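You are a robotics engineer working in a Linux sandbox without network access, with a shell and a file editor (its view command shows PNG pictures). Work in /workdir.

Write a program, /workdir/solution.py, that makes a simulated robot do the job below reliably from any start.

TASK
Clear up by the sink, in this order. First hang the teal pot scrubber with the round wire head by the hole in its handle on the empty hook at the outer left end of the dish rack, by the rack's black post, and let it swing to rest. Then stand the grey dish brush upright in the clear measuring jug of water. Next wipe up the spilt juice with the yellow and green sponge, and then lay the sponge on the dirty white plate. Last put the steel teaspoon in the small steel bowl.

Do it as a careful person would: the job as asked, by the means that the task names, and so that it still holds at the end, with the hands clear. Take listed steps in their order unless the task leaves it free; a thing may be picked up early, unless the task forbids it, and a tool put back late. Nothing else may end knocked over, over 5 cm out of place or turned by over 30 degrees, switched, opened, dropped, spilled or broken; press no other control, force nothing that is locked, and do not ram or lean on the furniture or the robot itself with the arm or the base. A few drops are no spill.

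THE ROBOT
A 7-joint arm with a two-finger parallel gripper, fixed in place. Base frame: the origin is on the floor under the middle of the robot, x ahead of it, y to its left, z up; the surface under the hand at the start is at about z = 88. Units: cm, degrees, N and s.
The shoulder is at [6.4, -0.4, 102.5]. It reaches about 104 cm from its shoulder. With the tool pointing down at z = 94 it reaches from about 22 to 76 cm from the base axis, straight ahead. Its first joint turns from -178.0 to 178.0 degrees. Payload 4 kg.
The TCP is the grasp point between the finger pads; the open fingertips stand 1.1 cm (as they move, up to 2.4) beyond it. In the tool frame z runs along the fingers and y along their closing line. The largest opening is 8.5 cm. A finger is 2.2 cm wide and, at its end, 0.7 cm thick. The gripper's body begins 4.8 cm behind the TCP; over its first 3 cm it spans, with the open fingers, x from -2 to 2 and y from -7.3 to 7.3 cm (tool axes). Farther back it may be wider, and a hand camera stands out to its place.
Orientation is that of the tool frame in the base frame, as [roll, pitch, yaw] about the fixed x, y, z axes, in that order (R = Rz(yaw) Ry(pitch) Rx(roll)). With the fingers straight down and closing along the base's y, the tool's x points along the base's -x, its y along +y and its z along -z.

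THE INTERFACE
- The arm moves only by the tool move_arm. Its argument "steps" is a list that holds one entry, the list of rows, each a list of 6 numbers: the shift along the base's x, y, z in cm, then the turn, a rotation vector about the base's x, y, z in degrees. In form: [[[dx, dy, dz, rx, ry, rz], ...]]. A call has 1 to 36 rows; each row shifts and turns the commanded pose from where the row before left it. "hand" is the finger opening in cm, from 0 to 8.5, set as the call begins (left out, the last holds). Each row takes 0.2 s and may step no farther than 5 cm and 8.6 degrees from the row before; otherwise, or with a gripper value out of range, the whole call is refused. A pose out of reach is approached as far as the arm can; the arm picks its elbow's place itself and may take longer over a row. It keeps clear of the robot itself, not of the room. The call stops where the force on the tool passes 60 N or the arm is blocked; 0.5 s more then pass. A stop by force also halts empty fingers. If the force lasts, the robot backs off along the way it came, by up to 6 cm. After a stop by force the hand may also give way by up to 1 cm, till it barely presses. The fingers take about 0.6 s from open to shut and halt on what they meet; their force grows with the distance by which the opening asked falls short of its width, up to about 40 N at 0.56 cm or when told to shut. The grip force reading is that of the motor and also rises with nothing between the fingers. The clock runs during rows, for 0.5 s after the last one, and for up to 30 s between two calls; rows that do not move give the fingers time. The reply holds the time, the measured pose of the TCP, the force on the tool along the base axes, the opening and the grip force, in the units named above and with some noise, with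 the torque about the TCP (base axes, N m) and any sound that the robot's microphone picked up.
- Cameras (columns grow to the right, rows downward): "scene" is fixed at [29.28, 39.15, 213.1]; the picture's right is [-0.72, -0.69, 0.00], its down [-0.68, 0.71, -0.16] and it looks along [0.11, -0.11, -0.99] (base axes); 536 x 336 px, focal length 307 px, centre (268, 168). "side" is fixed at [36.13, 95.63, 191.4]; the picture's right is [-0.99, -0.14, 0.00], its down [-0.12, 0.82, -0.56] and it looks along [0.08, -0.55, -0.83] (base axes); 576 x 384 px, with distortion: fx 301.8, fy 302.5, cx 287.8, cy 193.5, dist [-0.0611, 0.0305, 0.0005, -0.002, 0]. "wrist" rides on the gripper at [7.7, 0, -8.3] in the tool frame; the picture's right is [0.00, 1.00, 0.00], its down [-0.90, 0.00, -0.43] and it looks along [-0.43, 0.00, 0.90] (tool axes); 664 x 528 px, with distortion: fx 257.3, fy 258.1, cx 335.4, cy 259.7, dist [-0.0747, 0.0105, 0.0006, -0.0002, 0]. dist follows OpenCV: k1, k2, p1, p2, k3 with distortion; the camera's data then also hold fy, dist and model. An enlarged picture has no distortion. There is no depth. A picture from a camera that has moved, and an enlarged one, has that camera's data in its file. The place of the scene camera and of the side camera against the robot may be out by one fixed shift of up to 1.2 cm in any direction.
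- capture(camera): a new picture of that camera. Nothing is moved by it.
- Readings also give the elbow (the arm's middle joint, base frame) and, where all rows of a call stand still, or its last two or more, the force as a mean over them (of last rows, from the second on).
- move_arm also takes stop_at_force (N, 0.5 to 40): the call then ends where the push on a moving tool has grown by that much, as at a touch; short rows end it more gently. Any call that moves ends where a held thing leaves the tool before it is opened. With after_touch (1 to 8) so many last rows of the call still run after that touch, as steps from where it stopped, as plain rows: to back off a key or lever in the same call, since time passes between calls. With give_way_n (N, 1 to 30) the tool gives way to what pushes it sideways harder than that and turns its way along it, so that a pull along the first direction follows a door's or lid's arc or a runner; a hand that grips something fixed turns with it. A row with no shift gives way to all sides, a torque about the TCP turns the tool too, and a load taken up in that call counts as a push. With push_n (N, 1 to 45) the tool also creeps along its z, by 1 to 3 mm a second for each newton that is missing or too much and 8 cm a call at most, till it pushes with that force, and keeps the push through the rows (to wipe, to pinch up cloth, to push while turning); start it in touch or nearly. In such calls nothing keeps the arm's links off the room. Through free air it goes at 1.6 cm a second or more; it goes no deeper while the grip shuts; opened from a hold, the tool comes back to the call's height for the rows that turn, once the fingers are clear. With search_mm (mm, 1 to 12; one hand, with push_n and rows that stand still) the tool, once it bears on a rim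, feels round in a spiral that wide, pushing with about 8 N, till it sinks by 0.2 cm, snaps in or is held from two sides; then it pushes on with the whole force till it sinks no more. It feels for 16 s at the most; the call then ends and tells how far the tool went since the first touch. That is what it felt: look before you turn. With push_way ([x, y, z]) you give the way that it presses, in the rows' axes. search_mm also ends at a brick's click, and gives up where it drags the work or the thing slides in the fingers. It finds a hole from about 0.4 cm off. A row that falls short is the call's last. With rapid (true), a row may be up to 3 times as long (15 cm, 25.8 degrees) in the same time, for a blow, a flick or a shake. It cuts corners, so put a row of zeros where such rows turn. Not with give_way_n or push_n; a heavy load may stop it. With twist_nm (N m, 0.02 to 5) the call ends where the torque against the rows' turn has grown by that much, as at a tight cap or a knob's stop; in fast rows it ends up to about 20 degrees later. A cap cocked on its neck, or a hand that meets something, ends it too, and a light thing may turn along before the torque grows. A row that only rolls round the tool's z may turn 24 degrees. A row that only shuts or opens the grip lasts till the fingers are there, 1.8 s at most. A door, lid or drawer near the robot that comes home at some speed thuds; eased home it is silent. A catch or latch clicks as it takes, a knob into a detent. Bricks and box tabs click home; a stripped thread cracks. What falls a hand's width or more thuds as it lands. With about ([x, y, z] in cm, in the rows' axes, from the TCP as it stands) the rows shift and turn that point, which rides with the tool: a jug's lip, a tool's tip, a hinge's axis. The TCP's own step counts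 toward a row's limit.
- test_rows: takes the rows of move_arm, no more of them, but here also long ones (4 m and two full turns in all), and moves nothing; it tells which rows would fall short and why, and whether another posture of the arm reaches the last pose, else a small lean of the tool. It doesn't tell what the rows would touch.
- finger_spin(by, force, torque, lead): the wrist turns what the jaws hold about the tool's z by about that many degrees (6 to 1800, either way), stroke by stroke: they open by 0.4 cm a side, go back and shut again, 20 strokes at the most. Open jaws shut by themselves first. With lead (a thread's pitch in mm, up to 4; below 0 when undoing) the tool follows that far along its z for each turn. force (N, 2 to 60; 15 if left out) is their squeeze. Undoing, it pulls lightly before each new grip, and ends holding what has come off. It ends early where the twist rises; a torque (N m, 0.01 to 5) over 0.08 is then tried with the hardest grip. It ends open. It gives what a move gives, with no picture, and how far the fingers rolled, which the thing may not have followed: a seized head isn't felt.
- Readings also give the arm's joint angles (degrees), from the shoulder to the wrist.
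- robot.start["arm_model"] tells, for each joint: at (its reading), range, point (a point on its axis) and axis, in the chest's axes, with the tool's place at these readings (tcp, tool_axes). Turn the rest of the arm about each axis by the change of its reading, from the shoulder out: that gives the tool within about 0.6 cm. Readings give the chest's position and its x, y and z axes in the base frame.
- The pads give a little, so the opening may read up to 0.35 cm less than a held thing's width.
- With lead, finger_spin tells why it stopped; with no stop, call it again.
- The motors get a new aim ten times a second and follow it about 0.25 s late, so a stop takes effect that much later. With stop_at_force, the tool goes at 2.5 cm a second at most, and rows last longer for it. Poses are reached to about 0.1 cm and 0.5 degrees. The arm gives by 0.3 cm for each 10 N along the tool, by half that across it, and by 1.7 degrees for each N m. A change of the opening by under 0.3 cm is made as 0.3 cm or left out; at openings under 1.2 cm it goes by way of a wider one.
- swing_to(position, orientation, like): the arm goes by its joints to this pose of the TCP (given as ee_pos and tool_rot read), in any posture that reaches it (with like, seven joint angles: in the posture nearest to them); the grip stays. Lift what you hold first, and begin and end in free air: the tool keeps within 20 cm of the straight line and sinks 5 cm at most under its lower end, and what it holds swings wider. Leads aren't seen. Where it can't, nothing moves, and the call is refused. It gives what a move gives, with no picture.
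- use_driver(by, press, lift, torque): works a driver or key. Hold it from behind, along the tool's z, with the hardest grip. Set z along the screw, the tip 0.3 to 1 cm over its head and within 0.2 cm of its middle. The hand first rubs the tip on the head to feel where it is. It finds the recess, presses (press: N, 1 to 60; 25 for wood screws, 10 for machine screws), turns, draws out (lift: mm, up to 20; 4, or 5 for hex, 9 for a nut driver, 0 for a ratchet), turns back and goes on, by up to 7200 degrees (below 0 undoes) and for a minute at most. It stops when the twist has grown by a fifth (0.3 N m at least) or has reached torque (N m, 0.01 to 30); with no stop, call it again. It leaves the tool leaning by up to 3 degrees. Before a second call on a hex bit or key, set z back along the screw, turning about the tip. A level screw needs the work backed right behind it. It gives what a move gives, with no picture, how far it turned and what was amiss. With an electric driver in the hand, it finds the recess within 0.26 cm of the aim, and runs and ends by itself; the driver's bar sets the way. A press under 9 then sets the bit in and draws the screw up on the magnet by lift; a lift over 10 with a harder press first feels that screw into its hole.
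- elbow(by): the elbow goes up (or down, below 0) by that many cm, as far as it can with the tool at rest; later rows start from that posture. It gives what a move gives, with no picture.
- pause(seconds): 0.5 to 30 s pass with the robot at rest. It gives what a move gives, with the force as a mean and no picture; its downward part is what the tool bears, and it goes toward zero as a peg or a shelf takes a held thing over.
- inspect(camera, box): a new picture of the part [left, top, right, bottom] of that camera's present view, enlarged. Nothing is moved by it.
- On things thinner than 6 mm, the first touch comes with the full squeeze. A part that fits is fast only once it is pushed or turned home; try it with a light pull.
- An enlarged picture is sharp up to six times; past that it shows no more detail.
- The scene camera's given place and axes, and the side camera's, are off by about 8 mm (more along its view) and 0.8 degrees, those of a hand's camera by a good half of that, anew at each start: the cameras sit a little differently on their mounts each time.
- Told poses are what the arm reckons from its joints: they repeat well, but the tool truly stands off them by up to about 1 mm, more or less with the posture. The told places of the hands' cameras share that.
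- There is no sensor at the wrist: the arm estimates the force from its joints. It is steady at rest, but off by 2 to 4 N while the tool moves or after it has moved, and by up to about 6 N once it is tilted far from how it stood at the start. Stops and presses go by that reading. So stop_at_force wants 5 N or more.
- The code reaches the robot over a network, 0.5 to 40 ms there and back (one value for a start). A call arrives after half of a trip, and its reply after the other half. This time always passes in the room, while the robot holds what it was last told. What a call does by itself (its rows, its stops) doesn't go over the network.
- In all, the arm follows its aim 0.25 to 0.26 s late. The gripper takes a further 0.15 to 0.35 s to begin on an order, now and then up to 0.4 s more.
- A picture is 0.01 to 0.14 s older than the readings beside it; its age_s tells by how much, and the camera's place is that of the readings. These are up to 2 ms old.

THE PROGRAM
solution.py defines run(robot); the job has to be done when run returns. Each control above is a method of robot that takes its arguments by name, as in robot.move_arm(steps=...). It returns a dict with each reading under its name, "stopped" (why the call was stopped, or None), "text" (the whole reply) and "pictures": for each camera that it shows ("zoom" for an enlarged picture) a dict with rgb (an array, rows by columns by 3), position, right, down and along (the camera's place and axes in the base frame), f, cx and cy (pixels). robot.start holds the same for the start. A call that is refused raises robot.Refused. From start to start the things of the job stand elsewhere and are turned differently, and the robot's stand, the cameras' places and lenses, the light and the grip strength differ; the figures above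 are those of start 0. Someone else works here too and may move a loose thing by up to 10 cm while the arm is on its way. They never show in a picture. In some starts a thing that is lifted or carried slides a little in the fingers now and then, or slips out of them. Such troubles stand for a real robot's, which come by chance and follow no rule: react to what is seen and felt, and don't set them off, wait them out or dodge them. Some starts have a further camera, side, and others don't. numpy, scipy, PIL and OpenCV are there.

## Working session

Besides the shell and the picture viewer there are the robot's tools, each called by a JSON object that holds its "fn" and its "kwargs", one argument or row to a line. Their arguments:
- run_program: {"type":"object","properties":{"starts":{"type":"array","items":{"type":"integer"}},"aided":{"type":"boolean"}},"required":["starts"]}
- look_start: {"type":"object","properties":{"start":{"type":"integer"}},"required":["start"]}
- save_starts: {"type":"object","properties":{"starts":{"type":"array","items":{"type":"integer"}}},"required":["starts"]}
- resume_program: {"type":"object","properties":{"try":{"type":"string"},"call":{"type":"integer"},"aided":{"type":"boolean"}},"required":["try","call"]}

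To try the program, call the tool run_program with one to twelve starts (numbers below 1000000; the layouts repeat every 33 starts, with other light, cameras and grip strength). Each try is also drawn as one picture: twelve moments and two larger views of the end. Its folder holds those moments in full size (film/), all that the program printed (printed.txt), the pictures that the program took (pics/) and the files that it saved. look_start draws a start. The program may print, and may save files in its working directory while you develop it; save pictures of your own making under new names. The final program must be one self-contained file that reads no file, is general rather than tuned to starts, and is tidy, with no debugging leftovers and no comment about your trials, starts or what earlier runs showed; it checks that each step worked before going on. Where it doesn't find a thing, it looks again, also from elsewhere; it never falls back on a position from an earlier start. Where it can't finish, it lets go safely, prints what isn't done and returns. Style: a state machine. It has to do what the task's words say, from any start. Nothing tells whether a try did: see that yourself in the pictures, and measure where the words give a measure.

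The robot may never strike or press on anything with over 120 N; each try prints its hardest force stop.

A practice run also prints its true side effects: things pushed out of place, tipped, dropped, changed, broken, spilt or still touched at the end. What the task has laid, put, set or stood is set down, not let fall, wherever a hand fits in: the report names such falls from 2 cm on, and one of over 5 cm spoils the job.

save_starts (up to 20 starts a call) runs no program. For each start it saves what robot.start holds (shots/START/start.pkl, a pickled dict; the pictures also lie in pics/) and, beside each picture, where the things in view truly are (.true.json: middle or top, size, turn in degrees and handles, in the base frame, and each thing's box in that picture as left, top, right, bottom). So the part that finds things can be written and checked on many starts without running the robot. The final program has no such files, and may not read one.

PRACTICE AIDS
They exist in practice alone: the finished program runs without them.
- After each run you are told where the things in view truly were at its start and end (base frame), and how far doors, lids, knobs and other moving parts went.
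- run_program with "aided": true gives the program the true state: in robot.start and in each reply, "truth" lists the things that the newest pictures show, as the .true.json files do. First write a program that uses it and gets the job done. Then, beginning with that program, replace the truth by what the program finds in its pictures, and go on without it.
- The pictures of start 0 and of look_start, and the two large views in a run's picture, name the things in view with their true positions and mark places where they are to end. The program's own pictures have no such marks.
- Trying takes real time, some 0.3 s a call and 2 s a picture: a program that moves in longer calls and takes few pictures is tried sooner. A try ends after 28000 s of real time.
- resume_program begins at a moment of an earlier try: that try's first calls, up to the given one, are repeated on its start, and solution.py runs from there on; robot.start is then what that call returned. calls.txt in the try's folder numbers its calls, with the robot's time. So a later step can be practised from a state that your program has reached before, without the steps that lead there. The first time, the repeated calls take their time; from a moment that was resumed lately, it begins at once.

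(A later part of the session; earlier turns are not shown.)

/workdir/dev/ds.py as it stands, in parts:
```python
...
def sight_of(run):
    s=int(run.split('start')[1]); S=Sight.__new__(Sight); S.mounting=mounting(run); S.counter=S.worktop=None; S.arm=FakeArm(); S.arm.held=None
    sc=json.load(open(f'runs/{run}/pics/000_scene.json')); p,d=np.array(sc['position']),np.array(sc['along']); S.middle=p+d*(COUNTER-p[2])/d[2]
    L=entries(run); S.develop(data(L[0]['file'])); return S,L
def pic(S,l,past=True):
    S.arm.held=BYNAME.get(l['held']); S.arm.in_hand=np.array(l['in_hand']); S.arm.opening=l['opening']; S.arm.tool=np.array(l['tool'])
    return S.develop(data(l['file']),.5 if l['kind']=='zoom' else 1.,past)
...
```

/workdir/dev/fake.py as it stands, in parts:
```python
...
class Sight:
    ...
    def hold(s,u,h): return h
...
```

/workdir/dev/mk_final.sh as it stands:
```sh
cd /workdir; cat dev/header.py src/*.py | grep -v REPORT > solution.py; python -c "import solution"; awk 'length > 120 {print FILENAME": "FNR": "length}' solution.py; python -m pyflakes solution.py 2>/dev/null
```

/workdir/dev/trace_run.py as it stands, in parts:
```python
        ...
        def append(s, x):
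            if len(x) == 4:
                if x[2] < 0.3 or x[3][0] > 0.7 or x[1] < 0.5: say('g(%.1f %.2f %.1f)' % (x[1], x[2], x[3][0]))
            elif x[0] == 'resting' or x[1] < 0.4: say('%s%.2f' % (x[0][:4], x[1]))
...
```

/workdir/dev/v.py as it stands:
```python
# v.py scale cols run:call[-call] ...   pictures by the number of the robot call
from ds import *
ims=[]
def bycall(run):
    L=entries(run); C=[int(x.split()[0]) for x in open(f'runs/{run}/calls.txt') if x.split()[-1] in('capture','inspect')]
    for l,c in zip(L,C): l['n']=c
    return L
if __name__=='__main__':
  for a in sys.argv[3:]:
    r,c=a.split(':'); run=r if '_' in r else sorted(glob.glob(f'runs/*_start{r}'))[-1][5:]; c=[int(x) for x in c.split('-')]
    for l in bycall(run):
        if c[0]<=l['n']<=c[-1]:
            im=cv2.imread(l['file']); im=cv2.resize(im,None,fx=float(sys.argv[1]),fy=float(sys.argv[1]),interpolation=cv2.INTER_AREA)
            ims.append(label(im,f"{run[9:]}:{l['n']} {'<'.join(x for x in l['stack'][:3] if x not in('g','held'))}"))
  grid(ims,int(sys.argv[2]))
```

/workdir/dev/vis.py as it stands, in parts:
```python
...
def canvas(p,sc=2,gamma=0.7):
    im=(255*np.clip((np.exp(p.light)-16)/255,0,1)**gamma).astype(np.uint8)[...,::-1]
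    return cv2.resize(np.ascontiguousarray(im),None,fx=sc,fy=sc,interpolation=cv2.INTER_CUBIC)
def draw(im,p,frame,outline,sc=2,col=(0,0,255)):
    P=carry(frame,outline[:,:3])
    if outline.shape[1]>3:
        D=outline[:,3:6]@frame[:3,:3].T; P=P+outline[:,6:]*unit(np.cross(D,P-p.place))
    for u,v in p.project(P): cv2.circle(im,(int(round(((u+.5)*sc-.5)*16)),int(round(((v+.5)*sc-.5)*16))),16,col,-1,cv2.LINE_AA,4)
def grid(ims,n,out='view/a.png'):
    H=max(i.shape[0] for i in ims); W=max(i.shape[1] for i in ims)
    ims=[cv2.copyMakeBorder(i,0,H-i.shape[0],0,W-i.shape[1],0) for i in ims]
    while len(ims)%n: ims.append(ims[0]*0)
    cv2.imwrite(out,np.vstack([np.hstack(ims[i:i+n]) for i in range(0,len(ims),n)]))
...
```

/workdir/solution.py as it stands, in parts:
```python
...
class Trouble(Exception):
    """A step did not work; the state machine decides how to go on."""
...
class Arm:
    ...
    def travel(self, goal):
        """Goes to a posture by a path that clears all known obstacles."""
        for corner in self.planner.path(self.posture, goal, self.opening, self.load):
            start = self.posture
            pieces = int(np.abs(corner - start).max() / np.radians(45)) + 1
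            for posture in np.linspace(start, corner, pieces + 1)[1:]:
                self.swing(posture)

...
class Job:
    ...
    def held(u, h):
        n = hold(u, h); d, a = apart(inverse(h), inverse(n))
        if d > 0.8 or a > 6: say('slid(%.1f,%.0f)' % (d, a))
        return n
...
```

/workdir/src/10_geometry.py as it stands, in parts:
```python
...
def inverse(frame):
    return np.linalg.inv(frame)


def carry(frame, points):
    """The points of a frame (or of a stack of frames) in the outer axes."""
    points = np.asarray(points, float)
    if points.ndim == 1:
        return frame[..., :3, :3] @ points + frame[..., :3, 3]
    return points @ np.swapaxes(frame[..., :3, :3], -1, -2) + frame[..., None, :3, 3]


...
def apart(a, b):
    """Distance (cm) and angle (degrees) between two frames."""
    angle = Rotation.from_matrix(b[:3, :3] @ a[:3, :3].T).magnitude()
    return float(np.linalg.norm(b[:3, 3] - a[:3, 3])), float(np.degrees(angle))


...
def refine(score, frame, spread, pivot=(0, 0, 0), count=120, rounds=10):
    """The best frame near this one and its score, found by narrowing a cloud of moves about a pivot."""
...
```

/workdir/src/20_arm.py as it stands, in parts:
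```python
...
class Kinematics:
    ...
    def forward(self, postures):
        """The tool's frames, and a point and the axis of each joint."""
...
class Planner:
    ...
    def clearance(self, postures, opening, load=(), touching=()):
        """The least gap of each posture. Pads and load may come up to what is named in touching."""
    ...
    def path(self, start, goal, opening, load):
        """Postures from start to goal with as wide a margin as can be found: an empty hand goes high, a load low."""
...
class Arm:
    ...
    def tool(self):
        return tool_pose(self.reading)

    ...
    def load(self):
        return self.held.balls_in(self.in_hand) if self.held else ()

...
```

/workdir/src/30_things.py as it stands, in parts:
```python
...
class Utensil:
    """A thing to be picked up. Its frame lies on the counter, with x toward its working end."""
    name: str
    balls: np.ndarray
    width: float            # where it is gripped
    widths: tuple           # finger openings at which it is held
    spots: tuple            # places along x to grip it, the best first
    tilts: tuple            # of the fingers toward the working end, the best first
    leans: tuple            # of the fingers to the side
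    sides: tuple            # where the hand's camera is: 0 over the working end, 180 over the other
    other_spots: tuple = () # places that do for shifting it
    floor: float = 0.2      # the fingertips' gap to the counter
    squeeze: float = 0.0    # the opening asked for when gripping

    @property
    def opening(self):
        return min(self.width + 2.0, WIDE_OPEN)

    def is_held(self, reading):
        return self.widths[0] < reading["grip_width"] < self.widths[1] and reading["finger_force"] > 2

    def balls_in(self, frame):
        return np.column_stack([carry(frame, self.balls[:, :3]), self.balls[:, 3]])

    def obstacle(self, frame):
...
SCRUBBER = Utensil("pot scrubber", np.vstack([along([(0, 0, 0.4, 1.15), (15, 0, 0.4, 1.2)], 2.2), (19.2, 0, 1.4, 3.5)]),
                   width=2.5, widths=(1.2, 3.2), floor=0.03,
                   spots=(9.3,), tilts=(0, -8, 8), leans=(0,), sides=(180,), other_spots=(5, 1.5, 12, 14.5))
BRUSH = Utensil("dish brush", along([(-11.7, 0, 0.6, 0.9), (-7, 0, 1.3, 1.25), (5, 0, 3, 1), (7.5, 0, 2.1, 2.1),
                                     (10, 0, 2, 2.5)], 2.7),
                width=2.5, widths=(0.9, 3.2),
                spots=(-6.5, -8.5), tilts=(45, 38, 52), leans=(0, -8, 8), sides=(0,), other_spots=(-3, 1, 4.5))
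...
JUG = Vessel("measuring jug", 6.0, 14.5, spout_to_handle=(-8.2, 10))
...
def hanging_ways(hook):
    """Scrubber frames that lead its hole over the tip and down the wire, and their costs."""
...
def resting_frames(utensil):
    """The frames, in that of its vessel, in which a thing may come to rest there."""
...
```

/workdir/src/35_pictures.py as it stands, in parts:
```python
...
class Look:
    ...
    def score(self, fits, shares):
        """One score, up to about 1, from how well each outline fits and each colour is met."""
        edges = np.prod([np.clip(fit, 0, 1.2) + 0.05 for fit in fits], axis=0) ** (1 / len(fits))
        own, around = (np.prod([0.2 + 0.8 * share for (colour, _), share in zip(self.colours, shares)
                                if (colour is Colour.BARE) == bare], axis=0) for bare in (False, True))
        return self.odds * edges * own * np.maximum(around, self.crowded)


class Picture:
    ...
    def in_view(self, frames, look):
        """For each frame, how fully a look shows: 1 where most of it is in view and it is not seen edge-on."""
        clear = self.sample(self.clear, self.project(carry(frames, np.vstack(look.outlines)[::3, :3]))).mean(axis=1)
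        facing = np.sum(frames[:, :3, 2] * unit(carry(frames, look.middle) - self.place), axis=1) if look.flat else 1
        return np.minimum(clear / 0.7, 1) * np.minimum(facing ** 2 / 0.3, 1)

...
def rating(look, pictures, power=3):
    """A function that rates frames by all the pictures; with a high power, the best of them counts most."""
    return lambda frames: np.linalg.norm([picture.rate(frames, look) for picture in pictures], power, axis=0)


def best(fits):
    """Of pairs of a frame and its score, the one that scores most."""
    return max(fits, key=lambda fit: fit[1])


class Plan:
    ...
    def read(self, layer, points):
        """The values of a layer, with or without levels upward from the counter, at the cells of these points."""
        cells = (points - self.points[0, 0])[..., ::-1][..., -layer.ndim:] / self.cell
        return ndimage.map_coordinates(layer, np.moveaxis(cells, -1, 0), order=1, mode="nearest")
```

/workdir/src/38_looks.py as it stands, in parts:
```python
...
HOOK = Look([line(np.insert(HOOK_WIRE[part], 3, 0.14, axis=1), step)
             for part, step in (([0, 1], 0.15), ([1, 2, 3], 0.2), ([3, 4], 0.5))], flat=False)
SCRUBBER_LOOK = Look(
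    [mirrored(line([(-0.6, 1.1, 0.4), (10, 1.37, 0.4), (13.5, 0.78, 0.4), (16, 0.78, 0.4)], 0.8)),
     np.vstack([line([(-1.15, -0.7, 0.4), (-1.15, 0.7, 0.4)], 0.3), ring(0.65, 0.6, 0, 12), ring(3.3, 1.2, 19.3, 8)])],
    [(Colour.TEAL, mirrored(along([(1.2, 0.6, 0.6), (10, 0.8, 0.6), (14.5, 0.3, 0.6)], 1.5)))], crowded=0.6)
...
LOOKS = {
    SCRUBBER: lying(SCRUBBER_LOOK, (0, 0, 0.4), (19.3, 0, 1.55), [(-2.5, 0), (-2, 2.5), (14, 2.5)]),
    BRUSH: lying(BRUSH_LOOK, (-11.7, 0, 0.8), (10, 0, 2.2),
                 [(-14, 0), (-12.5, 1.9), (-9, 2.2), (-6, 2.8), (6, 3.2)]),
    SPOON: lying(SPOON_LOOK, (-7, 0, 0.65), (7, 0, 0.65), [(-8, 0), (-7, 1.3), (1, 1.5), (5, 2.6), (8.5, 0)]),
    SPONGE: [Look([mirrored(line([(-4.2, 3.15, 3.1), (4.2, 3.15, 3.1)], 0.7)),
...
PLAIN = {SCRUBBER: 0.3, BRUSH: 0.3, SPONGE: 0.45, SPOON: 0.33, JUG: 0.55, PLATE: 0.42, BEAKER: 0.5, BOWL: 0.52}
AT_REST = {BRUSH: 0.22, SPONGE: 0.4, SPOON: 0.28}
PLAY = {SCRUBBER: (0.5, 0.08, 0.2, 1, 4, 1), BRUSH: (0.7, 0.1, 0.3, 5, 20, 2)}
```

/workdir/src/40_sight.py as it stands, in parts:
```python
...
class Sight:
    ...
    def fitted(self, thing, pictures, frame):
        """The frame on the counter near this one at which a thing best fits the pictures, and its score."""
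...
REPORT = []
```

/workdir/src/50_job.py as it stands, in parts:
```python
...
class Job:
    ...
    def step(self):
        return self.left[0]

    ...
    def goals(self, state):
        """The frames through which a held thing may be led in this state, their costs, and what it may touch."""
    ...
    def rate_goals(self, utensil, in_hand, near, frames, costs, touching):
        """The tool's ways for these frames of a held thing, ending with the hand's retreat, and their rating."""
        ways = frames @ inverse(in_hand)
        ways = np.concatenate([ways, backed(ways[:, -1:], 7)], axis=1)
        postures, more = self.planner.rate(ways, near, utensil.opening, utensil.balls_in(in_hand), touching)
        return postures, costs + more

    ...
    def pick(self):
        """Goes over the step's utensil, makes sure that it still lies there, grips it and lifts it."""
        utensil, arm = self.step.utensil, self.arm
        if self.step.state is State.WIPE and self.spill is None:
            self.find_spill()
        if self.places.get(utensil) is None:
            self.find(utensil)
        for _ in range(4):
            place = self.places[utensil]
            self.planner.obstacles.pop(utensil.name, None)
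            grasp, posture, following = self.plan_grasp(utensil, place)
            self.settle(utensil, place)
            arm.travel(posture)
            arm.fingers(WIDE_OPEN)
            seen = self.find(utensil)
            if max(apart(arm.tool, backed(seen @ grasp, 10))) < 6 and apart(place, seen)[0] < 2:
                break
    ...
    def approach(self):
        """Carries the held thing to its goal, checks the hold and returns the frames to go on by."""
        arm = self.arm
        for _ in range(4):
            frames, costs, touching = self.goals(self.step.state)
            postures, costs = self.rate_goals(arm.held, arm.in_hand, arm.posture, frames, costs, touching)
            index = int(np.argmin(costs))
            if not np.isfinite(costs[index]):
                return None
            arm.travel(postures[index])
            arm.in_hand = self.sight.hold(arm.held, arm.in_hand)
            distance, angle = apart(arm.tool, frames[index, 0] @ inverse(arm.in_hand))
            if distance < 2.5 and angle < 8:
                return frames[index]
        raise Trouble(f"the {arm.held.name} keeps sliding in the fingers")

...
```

```bash
cd /workdir/dev; export OMP_NUM_THREADS=1 OPENBLAS_NUM_THREADS=1; python v.py 1 2 036_start112:111-116 036_start123:91-96; cat ds.py | head -60
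```

```text
from vis import *
def entries(run):
    L=json.load(open(glob.glob(f'runs/{run}/log*.json')[0]))
    fs=sorted(f for f in glob.glob(f'runs/{run}/pics/*.png') if not os.path.basename(f).startswith('000'))
    fs.sort(key=lambda f:int(os.path.basename(f).split('_')[0]))
    assert len(fs)==len(L),(run,len(fs),len(L))
    for l,f in zip(L,fs): l['file']=f; l['run']=run; l['call']=int(os.path.basename(f).split('_')[0])
    return L
RUNS=sorted(os.path.basename(os.path.dirname(f)) for f in glob.glob('runs/*/log.json'))
PADS_=PADS.outlines[0]
_M={}
def mounting(run):
    if os.path.exists('dev/mount.pkl') and not _M: _M.update(pickle.load(open('dev/mount.pkl','rb')))
    s=int(run.split('start')[1]) if isinstance(run,str) else run
    if s not in _M:
        p=Picture(data(f'runs/{run}/pics/000_wrist') if isinstance(run,str) else shot(s),CAMERA)
        sc=lambda rows: p.fit(p.frame@shifts(rows)@inverse(CAMERA),PADS_)
        L=lattice(np.arange(-1.2,1.21,.1),np.arange(-1.2,1.21,.1),np.arange(-1.8,1.81,.15))
        _M[s]=inverse(p.tool)@p.frame@inverse(inverse(p.frame)@refine(lambda F:p.fit(F,PADS_),p.frame@shift(*L[np.argmax(sc(L))])@inverse(CAMERA),(.06,.06,.06,0,0,0))[0]@CAMERA); pickle.dump(_M,open('dev/mount.pkl','wb'))
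    return _M[s]
NAMES={'pot scrubber':'pot scrubber','dish brush':'dish brush','sponge':'sponge','teaspoon':'teaspoon','measuring jug':'measuring jug','plate':'lunch plate','steel bowl':'steel bowl'}
def true_frame(T,name):
    fr=lambda t,d=0,yaw=0: shift(*t['centre'][:2],COUNTER)@turn(Z,t['yaw']+yaw)@shift(d)
    if name=='rack':
        if 'can opener hook' in T:
            h=T['can opener hook']; return shift(*h['top'][:2],COUNTER)@turn(Z,h['yaw']+90)@shift(-16,-0.8)
        return fr(T['steel bowl'],0,90)@shift(-11.5,12.2) if 'steel bowl' in T else None
    t=T.get(NAMES[name])
    if t is None: return None
    if name=='sponge':
        cs=np.array(t['corners'])[:,:2]; L=max([cs[1]-cs[0],cs[2]-cs[1]],key=np.linalg.norm); return shift(*t['centre'][:2],COUNTER)@turn(Z,heading(L))
    if name=='pot scrubber': return fr(t,-10.65,90)
    return fr(t,-1.4 if name=='measuring jug' else 0)
def rectify(p,F,xs,ys,z,res,gamma=0.8,step=1,vertical=False):
    x=np.arange(*xs,res); y=np.arange(ys[1],ys[0],-res); XX,YY=np.meshgrid(x,y)
    zz=np.interp(XX,*z) if isinstance(z,tuple) else XX*0+z
    P=np.dstack([XX,zz,YY]) if vertical else np.dstack([XX,YY,zz])
    im=p.sample(canvas(p,1,gamma),p.project(carry(F,P)))
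    for a in range(int(xs[0]),int(xs[1])+1):
        u=int((a-xs[0])/res)
        if a%step==0:
            cv2.putText(im,str(a),(u-5,10),0,.35,(0,0,255))
            for b in range(int(ys[0]),int(ys[1])+1):
                if b%step==0: v=int((ys[1]-b)/res); cv2.circle(im,(u,v),1,(0,0,255),-1); cv2.putText(im,str(b),(0,v+3),0,.35,(0,0,255))
    return im
np.set_printoptions(precision=2,suppress=True,linewidth=200)
import time
THINGS=dict(scrubber=SCRUBBER,brush=BRUSH,sponge=SPONGE,spoon=SPOON,jug=JUG,plate=PLATE,bowl=BOWL)
BYNAME={t.name:t for t in THINGS.values()}
class FakeArm:
    opening=8.5
    load=property(lambda s: s.held.balls_in(s.in_hand) if s.held else ())
def sight_of(run):
    s=int(run.split('start')[1]); S=Sight.__new__(Sight); S.mounting=mounting(run); S.counter=S.worktop=None; S.arm=FakeArm(); S.arm.held=None
    sc=json.load(open(f'runs/{run}/pics/000_scene.json')); p,d=np.array(sc['position']),np.array(sc['along']); S.middle=p+d*(COUNTER-p[2])/d[2]
    L=entries(run); S.develop(data(L[0]['file'])); return S,L
def pic(S,l,past=True):
    S.arm.held=BYNAME.get(l['held']); S.arm.in_hand=np.array(l['in_hand']); S.arm.opening=l['opening']; S.arm.tool=np.array(l['tool'])
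    return S.develop(data(l['file']),.5 if l['kind']=='zoom' else 1.,past)
def err(F,T,sym=360):
```

View /workdir/view/a.png

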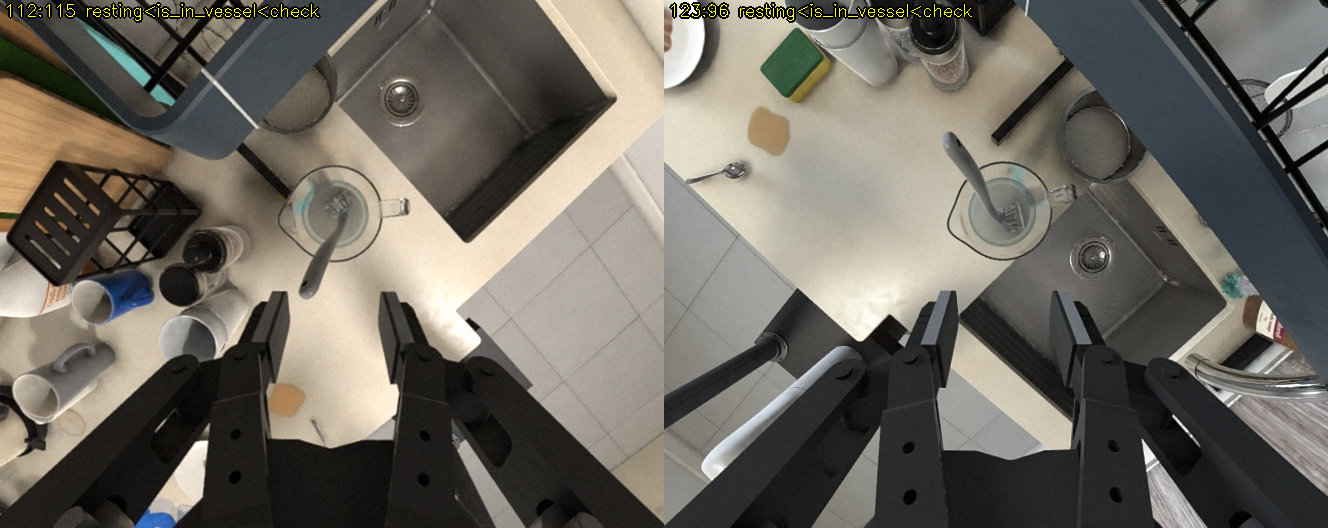

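```bash
cd /workdir/dev; sed -n 60,100p ds.py; grep -l resting t*.py; cat st.py
```

```text
def err(F,T,sym=360):
    if T is None or F is None: return None
    d=inverse(T)@F; a=(heading(d[:3,0])+sym/2)%sym-sym/2 if sym else 0
    return np.r_[d[:2,3],a]
SYM={SPONGE:180,PLATE:0,BOWL:0}
UT={'hang':SCRUBBER,'stan':BRUSH,'wipe':SPONGE,'lay ':SPONGE,'put ':SPOON}; VE={'stan':JUG,'lay ':PLATE,'put ':BOWL}
t18.py
t41.py
trace_run.py
truth_sight.py
# load a pickled job offline
from ds import *
import gzip
class Dummy:
    class Refused(Exception): pass
def load(run,call):
    TH={t.name:t for t in LOOKS}
    class U(pickle.Unpickler):
        def persistent_load(s,i): return Dummy if i=='robot' else None if i=='none' else STEPS[int(i[4:])] if i[:4]=='step' else globals()[i[4:]] if i[:4]=='type' else TH[i]
    job,name,known=U(gzip.open(f'runs/{run}/state_{call}.pkl')).load()
    for o in (job,job.sight):
        for k in [k for k in vars(o) if hasattr(type(o),k)]: delattr(o,k)
    set_posture(job,job.home)
    return job,name,known
def set_posture(job,q,opening=8.5):
    T=job.arm.kinematics.forward(q[None])[0][0]
    job.arm.reading={'ee_pos':T[:3,3],'tool_rot':Rotation.from_matrix(T[:3,:3]).as_euler('xyz',degrees=True),'joint angles':np.degrees(q),'grip_width':opening}
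```

```bash
cd /workdir/dev; cat t18.py; cat vis.py | head -40; ls ../runs/*/log2.json | wc -l
```

```text
# resting / hanging / hold / gone on the recorded pictures
from ds import *
mode=sys.argv[1]; ims=[]; out=[]
def show(p,F,k,txt):
    px=p.project(carry(F,np.vstack(k.outlines)[:,:3])); px=np.clip(px,0,p.clear.shape[::-1]); m=(px.max(0)+px.min(0))/2; R=130; z=min(3,2*R/max(np.ptp(px,axis=0).max(),1)/1.15); im=canvas(p,z,.8)
    for o in k.outlines: draw(im,p,F,o,z)
    u,v=(m*z).astype(int); im=cv2.copyMakeBorder(im,R,R,R,R,0)[max(v,0):v+2*R,max(u,0):u+2*R].copy(); ims.append(label(im,txt))
for run in RUNS:
    S,L=sight_of(run)
    for l in L:
        st=l['stack']; k=l['step'][:4]; tag=f"{run[9:]}:{l['call']}"
        if mode in('stan','put ','lay ') and st[:2]==['look_at','is_in_vessel'] and k==mode:
            p=pic(S,l); V=true_frame(l['known'],VE[k].name); u=UT[k]; ENOUGH[u]=0
            F=S.resting(u,V,p); show(p,F,LOOKS[u][0],f'{tag} {REPORT[-1][1]:.2f}')
        if mode=='empty' and st[:3]==['look_at','find','approach']:
            p=pic(S,l); V=true_frame(l['known'],VE[k].name); u=UT[k]; ENOUGH[u]=0; F=S.resting(u,V,p); out.append(f'{k}{REPORT[-1][1]:.2f}'); REPORT[-1][1]>.21 and show(p,F,LOOKS[u][0],f'{tag} {REPORT[-1][1]:.2f}')
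        if mode=='hanging' and st[0]=='hanging' and not (ims and last==(run,l['call']-2)):
            p=pic(S,l); S.picture=lambda:p; ENOUGH[SCRUBBER]=0; F=S.hanging(true_frame(l['known'],'rack')@HOOK_ON_RACK); show(p,F,SCRUBBER_LOOK,f'{tag} {REPORT[-1][1]:.2f}')
        if st[0]=='hanging': last=(run,l['call'])
        if mode in('hang','hstan') and st[0]=='hold' and l['kind']=='wrist' and k==mode[-4:] and st[1]!='approach':
            p=pic(S,l,False); S.picture=lambda past_load:p; u=UT[k]; ENOUGH[u]=0; H=np.array(l['in_hand']); G=S.hold(u,H); d=inverse(H)@G; pv=inverse(H)[:3,3]
            show(p,p.tool@G,LOOKS[u][0],f'{tag} {REPORT[-1][1]:.2f}'); label(ims[-1],str((carry(d,pv)-pv).round(1))+str(Rotation.from_matrix(d[:3,:3]).as_rotvec(degrees=True).round().astype(int)),36)
if ims: grid(ims,7,'view/%s.png'%mode.strip())
print(' '.join(sorted(out)))
import sys,glob,json,pickle,os
sys.path.insert(0,'/workdir/dev')
os.chdir('/workdir')
_src=''.join(open(f).read() for f in sorted(glob.glob('src/*.py')))
exec(compile(_src,'all','exec'),globals())
def data(f):
    f=f.replace('.png','').replace('.json','')
    c=json.load(open(f+'.json')); c={k:(np.array(v) if isinstance(v,list) else v) for k,v in c.items()}
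    c['rgb']=cv2.imread(f+'.png')[...,::-1].copy(); return c
def shot(s): return data(glob.glob(f'shots/{s}/pics/*wrist.png')[0])
def canvas(p,sc=2,gamma=0.7):
    im=(255*np.clip((np.exp(p.light)-16)/255,0,1)**gamma).astype(np.uint8)[...,::-1]
    return cv2.resize(np.ascontiguousarray(im),None,fx=sc,fy=sc,interpolation=cv2.INTER_CUBIC)
def draw(im,p,frame,outline,sc=2,col=(0,0,255)):
    P=carry(frame,outline[:,:3])
    if outline.shape[1]>3:
        D=outline[:,3:6]@frame[:3,:3].T; P=P+outline[:,6:]*unit(np.cross(D,P-p.place))
    for u,v in p.project(P): cv2.circle(im,(int(round(((u+.5)*sc-.5)*16)),int(round(((v+.5)*sc-.5)*16))),16,col,-1,cv2.LINE_AA,4)
def grid(ims,n,out='view/a.png'):
    H=max(i.shape[0] for i in ims); W=max(i.shape[1] for i in ims)
    ims=[cv2.copyMakeBorder(i,0,H-i.shape[0],0,W-i.shape[1],0) for i in ims]
    while len(ims)%n: ims.append(ims[0]*0)
    cv2.imwrite(out,np.vstack([np.hstack(ims[i:i+n]) for i in range(0,len(ims),n)]))
def label(im,t,y=16): cv2.putText(im,str(t),(4,y),0,0.55,(0,0,0),3); cv2.putText(im,str(t),(4,y),0,0.55,(0,255,255),1); return im
def shifts(rows):
    F=np.tile(np.eye(4),(len(rows),1,1)); F[:,:3,3]=rows[:,:3]; return F
59
```

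```bash
cd /workdir/dev; cat > t50.py <<'E'
# brush-in-jug check replay: positives and negatives, with variants
from ds import *
from dataclasses import replace
runs=sorted(os.path.basename(os.path.dirname(f)) for f in glob.glob('runs/*/log2.json'))
def variants(S,p,V):
    place=S.fitted(JUG,[p],V)[0]; out=[]
    for look,frames in VAR:
        frames=place@frames; score=rating(look,[p])
        out.append(best(refine(score,frames[i],(0.4,0.4,0.3,10,3,3),look.middle) for i in np.argsort(-score(frames))[:5]))
    return out
B=LOOKS[BRUSH][0].alone
VAR=[(B,resting_frames(BRUSH)),(replace(B,flat=False),resting_frames(BRUSH))]
pos=[];neg=[];ims=[]
for run in runs:
    try: S,L=sight_of(run)
    except Exception as e: continue
    S.worktop=type('W',(),{'gap':lambda s,p:np.zeros(p.shape[:-1])})()
    n=0
    for l in L:
        st=l['stack']; k=l['step'][:4]; V=l['places'].get('measuring jug')
        if V is None or l['kind']!='wrist': continue
        V=np.array(V)
        if k=='stan' and st[0]=='resting':
            p=pic(S,l); r=variants(S,p,V); pos.append([x[1] for x in r])
            if min(pos[-1])<0.4: print(run,l['call'],np.round(pos[-1],2),flush=True)
        elif st[0]=='survey' and n<3:
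            n+=1; p=pic(S,l)
            if p.in_view(V[None],LOOKS[JUG][0])[0]>0.9: neg.append([x[1] for x in variants(S,p,V)])
pos=np.array(pos);neg=np.array(neg); print(len(pos),np.sort(pos,0)[:12].T, np.median(pos,0)); print(len(neg),np.sort(neg,0)[-12:].T)
E
export OMP_NUM_THREADS=1 OPENBLAS_NUM_THREADS=1; time python t50.py
```

```text
023_start0 148 [0.33 0.29]
023_start1 135 [0.29 0.38]
023_start3 109 [0.38 0.38]
025_start13 112 [0.4  0.41]
027_start21 141 [0.37 0.41]
027_start5 123 [0.09 0.13]
027_start5 125 [0.12 0.21]
027_start5 127 [0.12 0.18]
027_start5 169 [0.12 0.15]
027_start5 171 [0.09 0.16]
027_start5 174 [0.11 0.18]
027_start5 215 [0.09 0.12]
027_start5 217 [0.1  0.18]
027_start5 219 [0.12 0.17]
027_start5 259 [0.1  0.12]
027_start5 261 [0.06 0.18]
027_start5 263 [0.12 0.16]
027_start5 304 [0.1  0.12]
027_start5 306 [0.1  0.16]
027_start5 308 [0.11 0.17]
027_start5 348 [0.1  0.11]
027_start5 350 [0.07 0.18]
027_start5 352 [0.12 0.18]
027_start5 391 [0.1  0.14]
027_start5 393 [0.07 0.18]
027_start5 395 [0.11 0.17]
028_start25 121 [0.4  0.36]
028_start28 106 [0.24 0.32]
032_start34 185 [0.37 0.36]
034_start105 166 [0.37 0.43]
034_start107 108 [0.36 0.36]
036_start112 142 [0.25 0.39]
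036_start123 119 [0.22 0.48]
62 [[0.06 0.07 0.07 0.09 0.09 0.09 0.1  0.1  0.1  0.1  0.1  0.1 ]
 [0.11 0.12 0.12 0.12 0.13 0.14 0.15 0.16 0.16 0.16 0.17 0.17]] [0.39 0.41]
0 []
real	1m9.916s
user	1m3.993s
sys	0m6.336s
```

```bash
cd /workdir/dev; sed -n 36,60p ../runs/036_start117/calls.txt; python - <<'E'
import json,numpy as np
np.set_printoptions(precision=1,suppress=True,linewidth=200)
for t in json.load(open('../runs/036_start117/trail.json')):
    if 34<=t['call']<=56: print(t['call'],t['name'],np.array(t.get('q',[])),np.array(t.get('f',[])),t.get('stopped'),t.get('refused'))
E
python - <<'E'
import pickle,glob
d=pickle.load(open(sorted(glob.glob('/workdir/shots/*/start.pkl'))[0],'rb')); print(d['arm_model']['range'])
E
```

```text
36 64.1 s capture
37 67.1 s swing_to
38 69.0 s swing_to
39 71.5 s swing_to
40 73.5 s swing_to
41 75.5 s swing_to
42 75.5 s capture
43 77.2 s move_arm
44 77.2 s capture
45 78.8 s move_arm
46 80.6 s move_arm
47 84.9 s swing_to
48 87.0 s swing_to
49 89.3 s swing_to
50 91.3 s swing_to
51 93.1 s swing_to
52 96.8 s move_arm
53 99.1 s move_arm
54 100.3 s move_arm
55 101.2 s move_arm
56 102.9 s move_arm
57 104.3 s move_arm
58 106.1 s swing_to
59 108.2 s swing_to
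60 109.8 s swing_to
34 pause [  27.8   16.1   -0.1  117.1   -0.2   46.6 -117.8] [ 0.  -2.8 -1.1] None None
35 move_arm [  27.9   10.7    0.1  111.    -0.1   58.1 -117.9] [ 0.8 -2.1 -3. ] None None
37 swing_to [  32.6   -0.2   -1.8  117.8   23.    56.9 -121.5] [-0.4 -1.1 -0.3] None None
38 swing_to [  29.2  -10.9  -11.8  124.3   46.2   56.  -124.8] [ 0.4 -2.1 -1.1] None None
39 swing_to [  20.8  -13.7   -9.7  127.9   81.    52.6 -131.6] [ 2.2 -2.3  0.9] None None
40 swing_to [  24.1    4.3  -12.9  117.3  102.5   38.6 -134.9] [ 0.8 -1.6  0.3] None None
41 swing_to [  13.7   27.9   -3.7  101.5  128.5   31.1 -139.3] [ 2.  -1.8 -1.1] None None
43 move_arm [  13.3   25.3    0.5   97.7  118.3   17.  -128.3] [ 2.1 -1.6 -0.9] None None
45 move_arm [   7.6   27.4   -7.6   97.5  129.8   22.3 -137.8] [-15.5  -3.5   0.9] None None
46 move_arm [  12.    19.9   -2.5  103.7  119.    18.1 -128.1] [ 2.  -1.9 -1.1] None None
47 swing_to [  19.4    9.4  -15.4  105.7   81.4   38.2 -114.5] [ 0.5 -2.3 -0.4] None None
48 swing_to [ 15.6  -1.4 -12.4 104.6  54.8  62.9 -99.8] [ 2.9 -3.3 -0.1] None None
49 swing_to [ 26.    4.8  -5.   96.2  23.9  85.3 -85.1] [-0.6 -2.9 -0.3] None None
50 swing_to [ 32.9  12.4   2.8  81.8  -1.1  95.3 -75.1] [ 1.4 -2.9 -2.3] None None
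51 swing_to [ 49.8  36.7   0.   65.1  -9.1  74.1 -77.4] [ 0.  -1.6 -2.5] None None
52 move_arm [ 49.6  40.2  -0.4  73.8  -9.6  62.1 -75.4] [ 1.4 -0.4 -1.6] None None
53 move_arm [ 49.6  40.7  -0.4  74.3  -9.7  61.2 -75.3] [ 2.1 -2.  -2.1] stopped in row 9: the force on the tool changed by as much as was asked; the commanded pose now lies on the row's line, as far along as the tool got None
54 move_arm [ 49.6  40.7  -0.4  74.3  -9.7  61.2 -75.3] [ 2.2 -2.  -2.7] None None
55 move_arm [ 49.6  40.7  -0.4  74.3  -9.7  61.2 -75.3] [ 2.2 -2.  -2.7] None None
56 move_arm [ 48.7  36.5   0.   68.6  -9.3  71.  -75.8] [ 1.3 -1.9 -1.6] None None
[[-175.0, 175.0], [-126.0, 126.0], [-175.0, 175.0], [2.0, 145.0], [-175.0, 175.0], [-117.0, 117.0], [-175.0, 175.0]]
```

```bash
cd /workdir/dev; export OMP_NUM_THREADS=1 OPENBLAS_NUM_THREADS=1; cat > t51.py <<'E'
from v import *
run='036_start117'; S,_=sight_of(run); L=bycall(run); ims=[]
H=[np.array(l['in_hand']) for l in L if 42<=l['n']<=60]
for i,l in enumerate([l for l in L if l['n'] in(42,44)]):
    p=pic(S,l,False); S.picture=lambda past_load:p; h=np.array(l['in_hand']); G=S.hold(SCRUBBER,h); print(REPORT[-1],apart(h,G), (inverse(h)@G).round(2))
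    im=canvas(p,1,.8)
    for o in SCRUBBER_LOOK.outlines: draw(im,p,p.tool@h,o,1,(255,0,0)); draw(im,p,p.tool@G,o,1)
    for o in HOOK.outlines: draw(im,p,np.array(l['hook']),o,1,(0,255,0))
    ims.append(im); print(np.array(l['hook'])[:3,3], l['known'].keys())
    print({k:v for k,v in l['known'].items() if 'hook' in k or 'scrub' in k})
grid(ims,2)
E
python t51.py
```

```text
('pot scrubber', 0.7367131114006042) (1.0321571789269204, 6.934628872192457) [[ 0.99  0.    0.1   0.41]
 [ 0.    1.   -0.06 -0.08]
 [-0.1   0.06  0.99  0.95]
 [ 0.    0.    0.    1.  ]]
[ 84.7    7.81 117.38] dict_keys(['pot scrubber', 'can opener hook', 'dish brush', 'sponge', 'lunch plate', 'teaspoon', 'steel bowl', 'measuring jug', 'rice bowl', 'patterned bowl', 'marbled dish', 'plastic beaker', 'salt spoon', 'salt jar lid', 'sugar jar lid', 'potato masher', 'slotted wire stand', 'salt jar', 'plastic chopping board', 'sugar jar', 'cutlery drawer', 'utensil drawer'])
{'pot scrubber': {'name': 'pot scrubber', 'centre': [78.0, 8.5, 107.9], 'size': [6.8, 3.1, 23.7], 'yaw': 82.0, 'tilt': 11, 'foot_top_z': [96.0, 119.9]}, 'can opener hook': {'name': 'can opener hook', 'top': [86.0, 8.0, 116.7], 'size': [0.6, 2.2], 'yaw': -90.0}}
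('pot scrubber', 0.6890177726745605) (0.07824008640147483, 0.8683927475449851) [[ 1.    0.    0.    0.02]
 [-0.    1.   -0.01  0.01]
 [-0.    0.01  1.    0.07]
 [ 0.    0.    0.    1.  ]]
[ 84.7    7.81 117.38] dict_keys(['pot scrubber', 'can opener hook', 'dish brush', 'sponge', 'lunch plate', 'teaspoon', 'steel bowl', 'measuring jug', 'rice bowl', 'patterned bowl', 'marbled dish', 'plastic beaker', 'salt spoon', 'salt jar lid', 'sugar jar lid', 'potato masher', 'slotted wire stand', 'salt jar', 'plastic chopping board', 'sugar jar', 'cutlery drawer', 'utensil drawer'])
{'pot scrubber': {'name': 'pot scrubber', 'centre': [77.9, 8.4, 108.5], 'size': [6.8, 3.1, 23.7], 'yaw': 86.0, 'tilt': 18, 'foot_top_z': [96.6, 120.3]}, 'can opener hook': {'name': 'can opener hook', 'top': [86.0, 8.0, 116.7], 'size': [0.6, 2.2], 'yaw': -90.0}}
```

View /workdir/view/a.png

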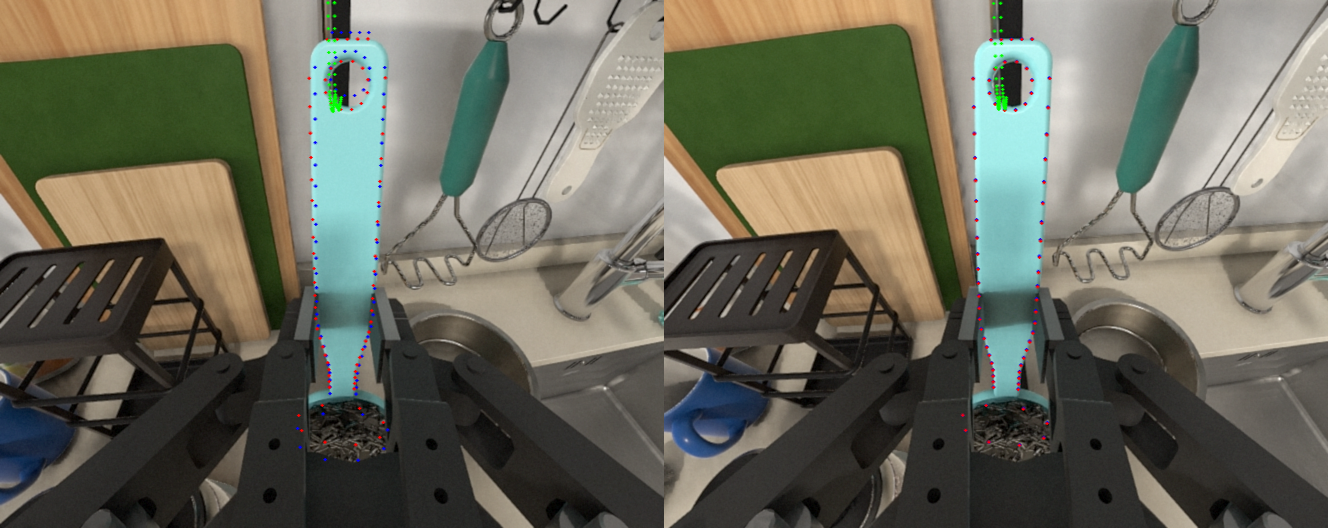

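```bash
cd /workdir/dev; export OMP_NUM_THREADS=1 OPENBLAS_NUM_THREADS=1; cat > t52.py <<'E'
from st import *
from v import bycall
run='036_start117'; job,name,known=load(run,46); T={t['call']:t for t in json.load(open(f'runs/{run}/trail.json'))}
K=job.arm.kinematics; H=job.arm.in_hand
ways,c=hanging_ways(job.hook)
for n in (41,43,45,46):
    q=np.radians(T[n]['q']); F=K.forward(q[None])[0][0]; S=inverse(job.hook)@F@H
    print(n,'tcp',F[:3,3],Rotation.from_matrix(F[:3,:3]).as_euler('xyz',degrees=True),'hole in hook',carry(S,(0,0,.4)),'clear',job.planner.clearance(q[None],2.5,job.arm.load,('hook',)))
    print('   ',[np.round(apart(w[0],F@H),1) for w in ways])
    for nm,o in list(job.planner.obstacles.items()):
        keep=job.planner.obstacles; job.planner.obstacles={nm:o}; g=job.planner.clearance(q[None],2.5,job.arm.load,('hook',))[0]; job.planner.obstacles=keep
        if g<4: print('     ',nm,round(g,1))
E
python t52.py; ls ../runs/036_start117/film
```

```text
41 tcp [ 77.32   8.54 110.28] [-179.37  -72.2    -8.27] hole in hook [-4.06  0.27  0.98] clear [0.77]
    [array([ 1.1, 16.1]), array([ 1.1, 11.2]), array([ 1.1, 22.8]), array([ 1.1, 13.9]), array([1.1, 7.7]), array([ 1.1, 21.4]), array([ 1.1, 12.7]), array([1.1, 5.1]), array([ 1.1, 20.6])]
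      shelf 0.8
43 tcp [ 77.47   8.27 110.88] [-175.72  -66.16   -8.32] hole in hook [-3.08 -0.07  1.18] clear [-0.43]
    [array([ 0.2, 10. ]), array([0.2, 4.3]), array([ 0.2, 17.6]), array([0.2, 9.1]), array([0.1, 1.1]), array([ 0.2, 17.1]), array([0.2, 9.9]), array([0.1, 4. ]), array([ 0.2, 17.5])]
      shelf -0.4
45 tcp [ 78.84   8.87 111.38] [-171.2   -69.66  -11.86] hole in hook [-2.22  0.44  1.93] clear [-0.1]
    [array([ 1.2, 11.5]), array([1.3, 7.8]), array([ 1.2, 18.2]), array([1.2, 9.3]), array([1.2, 4. ]), array([ 1.2, 16.9]), array([1.2, 8.5]), array([1.2, 1.7]), array([ 1.2, 16.5])]
      shelf -0.1
46 tcp [ 73.53   8.56 112.14] [-176.34  -66.14   -6.6 ] hole in hook [-7.01  0.29  2.44] clear [-0.24]
    [array([4.2, 8.9]), array([4.2, 4.1]), array([ 4.2, 16.4]), array([4.2, 7.9]), array([4.2, 0.3]), array([ 4.2, 15.9]), array([4.2, 8.8]), array([4.2, 3.9]), array([ 4.2, 16.4])]
      shelf -0.2
00_0s.png
01_18s.png
02_50s.png
03_67s.png
04_91s.png
05_110s.png
06_141s.png
07_165s.png
08_216s.png
09_258s.png
10_326s.png
11_378s.png
```

```bash
cd /workdir/dev; export OMP_NUM_THREADS=1 OPENBLAS_NUM_THREADS=1; cat > t53.py <<'E'
from st import *
import re
for run in sorted(os.path.basename(d) for d in glob.glob('runs/036_*')):
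    txt=open(f'runs/{run}/printed.txt').read(); T=[t for t in json.load(open(f'runs/{run}/trail.json')) if 'q' in t]
    m=re.findall(r'HANG@(\d+)[^A-Z]*CHECK@(\d+)',txt)[-1]; a,b=map(int,m)
    job,name,known=load(run,b); job.planner.obstacles={'shelf':job.planner.obstacles['shelf']}
    rows=[t for t in T if a<t['call']<=b and t['name']=='move_arm']
    print(run[4:],' '.join('%.1f/%.0f'%(job.planner.clearance(np.radians([t['q']]),t['opening'])[0],np.linalg.norm(t['f'])) for t in rows), '| max f anywhere', [(t['call'],round(np.linalg.norm(t['f']))) for t in T if np.linalg.norm(t['f'])>10])
E
python t53.py
```

```text
start112 9.0/3 1.0/4 1.3/2 2.7/2 3.2/1 2.9/3 2.9/3 2.9/3 2.4/4 | max f anywhere []
start113 0.8/4 0.2/6 2.2/6 2.5/6 2.3/6 2.3/6 2.3/6 1.4/6 | max f anywhere []
start114 1.2/3 1.1/4 3.2/4 3.2/5 3.1/4 3.0/5 3.0/5 2.1/5 | max f anywhere []
start115 1.3/8 1.9/8 5.2/10 5.6/11 5.4/10 5.4/9 5.4/9 6.2/10 | max f anywhere [(44, 10), (45, 11), (49, 10), (50, 10), (52, 10), (54, 10), (56, 10), (58, 10)]
start116 2.2/4 3.2/5 5.0/5 5.6/5 5.4/6 5.5/5 5.4/5 6.2/5 | max f anywhere []
start117 0.7/2 1.0/4 2.6/2 3.3/2 3.0/3 3.0/4 3.0/4 2.6/1 | max f anywhere [(45, 16)]
start118 0.8/5 1.4/7 3.4/6 3.9/5 3.6/7 3.7/7 3.7/7 3.1/5 | max f anywhere []
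start119 0.6/3 0.8/3 2.7/1 3.3/2 3.0/1 2.9/1 2.9/1 2.4/2 | max f anywhere []
start120 0.3/2 0.4/2 3.3/4 3.7/2 3.6/3 3.6/3 3.6/3 3.0/3 | max f anywhere []
start121 1.6/3 2.0/2 5.0/3 5.7/3 5.5/3 5.4/3 5.4/3 6.1/3 | max f anywhere []
start122 1.1/3 1.8/4 4.0/4 4.6/5 4.5/4 4.4/4 4.4/5 5.0/4 | max f anywhere []
start123 1.9/3 2.4/3 4.5/1 5.1/3 5.1/2 5.0/2 5.0/2 5.5/2 | max f anywhere []
```

```bash
cd /workdir/dev; cat ed.py; python - <<'E'
import re
p='/workdir/src/50_job.py'; s=open(p).read()
old=s[s.index('        for _ in range(4):\n            frames, costs, touching'):s.index('        raise Trouble(f"the {arm.held.name} keeps sliding')]
new='''        for looks in range(5):
            frames, costs, touching = self.goals(self.step.state)
            postures, costs = self.rate_goals(arm.held, arm.in_hand, arm.posture, frames, costs, touching)
            index = int(np.argmin(costs))
            if not np.isfinite(costs[index]):
                return None
            distance, angle = apart(arm.tool, frames[index, 0] @ inverse(arm.in_hand))
            if looks and distance < 2.5 and angle < 8:
                return frames[index]
            arm.travel(postures[index])
            arm.in_hand = self.sight.hold(arm.held, arm.in_hand)
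'''
open(p,'w').write(s.replace(old,new))
p='/workdir/src/38_looks.py'; s=open(p).read(); open(p,'w').write(s.replace('AT_REST = {BRUSH: 0.22','AT_REST = {BRUSH: 0.2'))
p='/workdir/src/30_things.py'; s=open(p).read()
old=s[s.index('    width: float  '):s.index('\n    @property\n    def opening')]
new='''    width: float             # where it is gripped
    widths: tuple            # finger openings at which it is held
    spots: tuple             # places along x to grip it, the best first
    tilts: tuple             # of the fingers toward the working end, the best first
    leans: tuple             # of the fingers to the side
    sides: tuple             # where the hand's camera is: 0 over the working end, 180 over the other
    other_spots: tuple = ()  # places that do for shifting it
    floor: float = 0.2       # the fingertips' gap to the counter
    squeeze: float = 0.0     # the opening asked for when gripping
'''
open(p,'w').write(s.replace(old,new))
E
sh mk_final.sh; cd ..; wc -l solution.py; grep -n -i "report\|debug\|truth\|open(" solution.py; python -m pyflakes solution.py; python -m pycodestyle --max-line-length=120 solution.py | head
```

```text
def sub(p,pairs):
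    p='/workdir/src/'+p; s=open(p).read()
    for a,b in pairs:
        assert s.count(a)==1,(p,a,s.count(a))
        s=s.replace(a,b)
    open(p,'w').write(s)
def cut(p,a,b,new):
    p='/workdir/src/'+p; s=open(p).read(); i=s.index(a); j=s.index(b,i) if b else len(s)
    open(p,'w').write(s[:i]+new+s[j:])
1779 solution.py
python3.13: No module named pyflakes
python3.13: No module named pycodestyle
```

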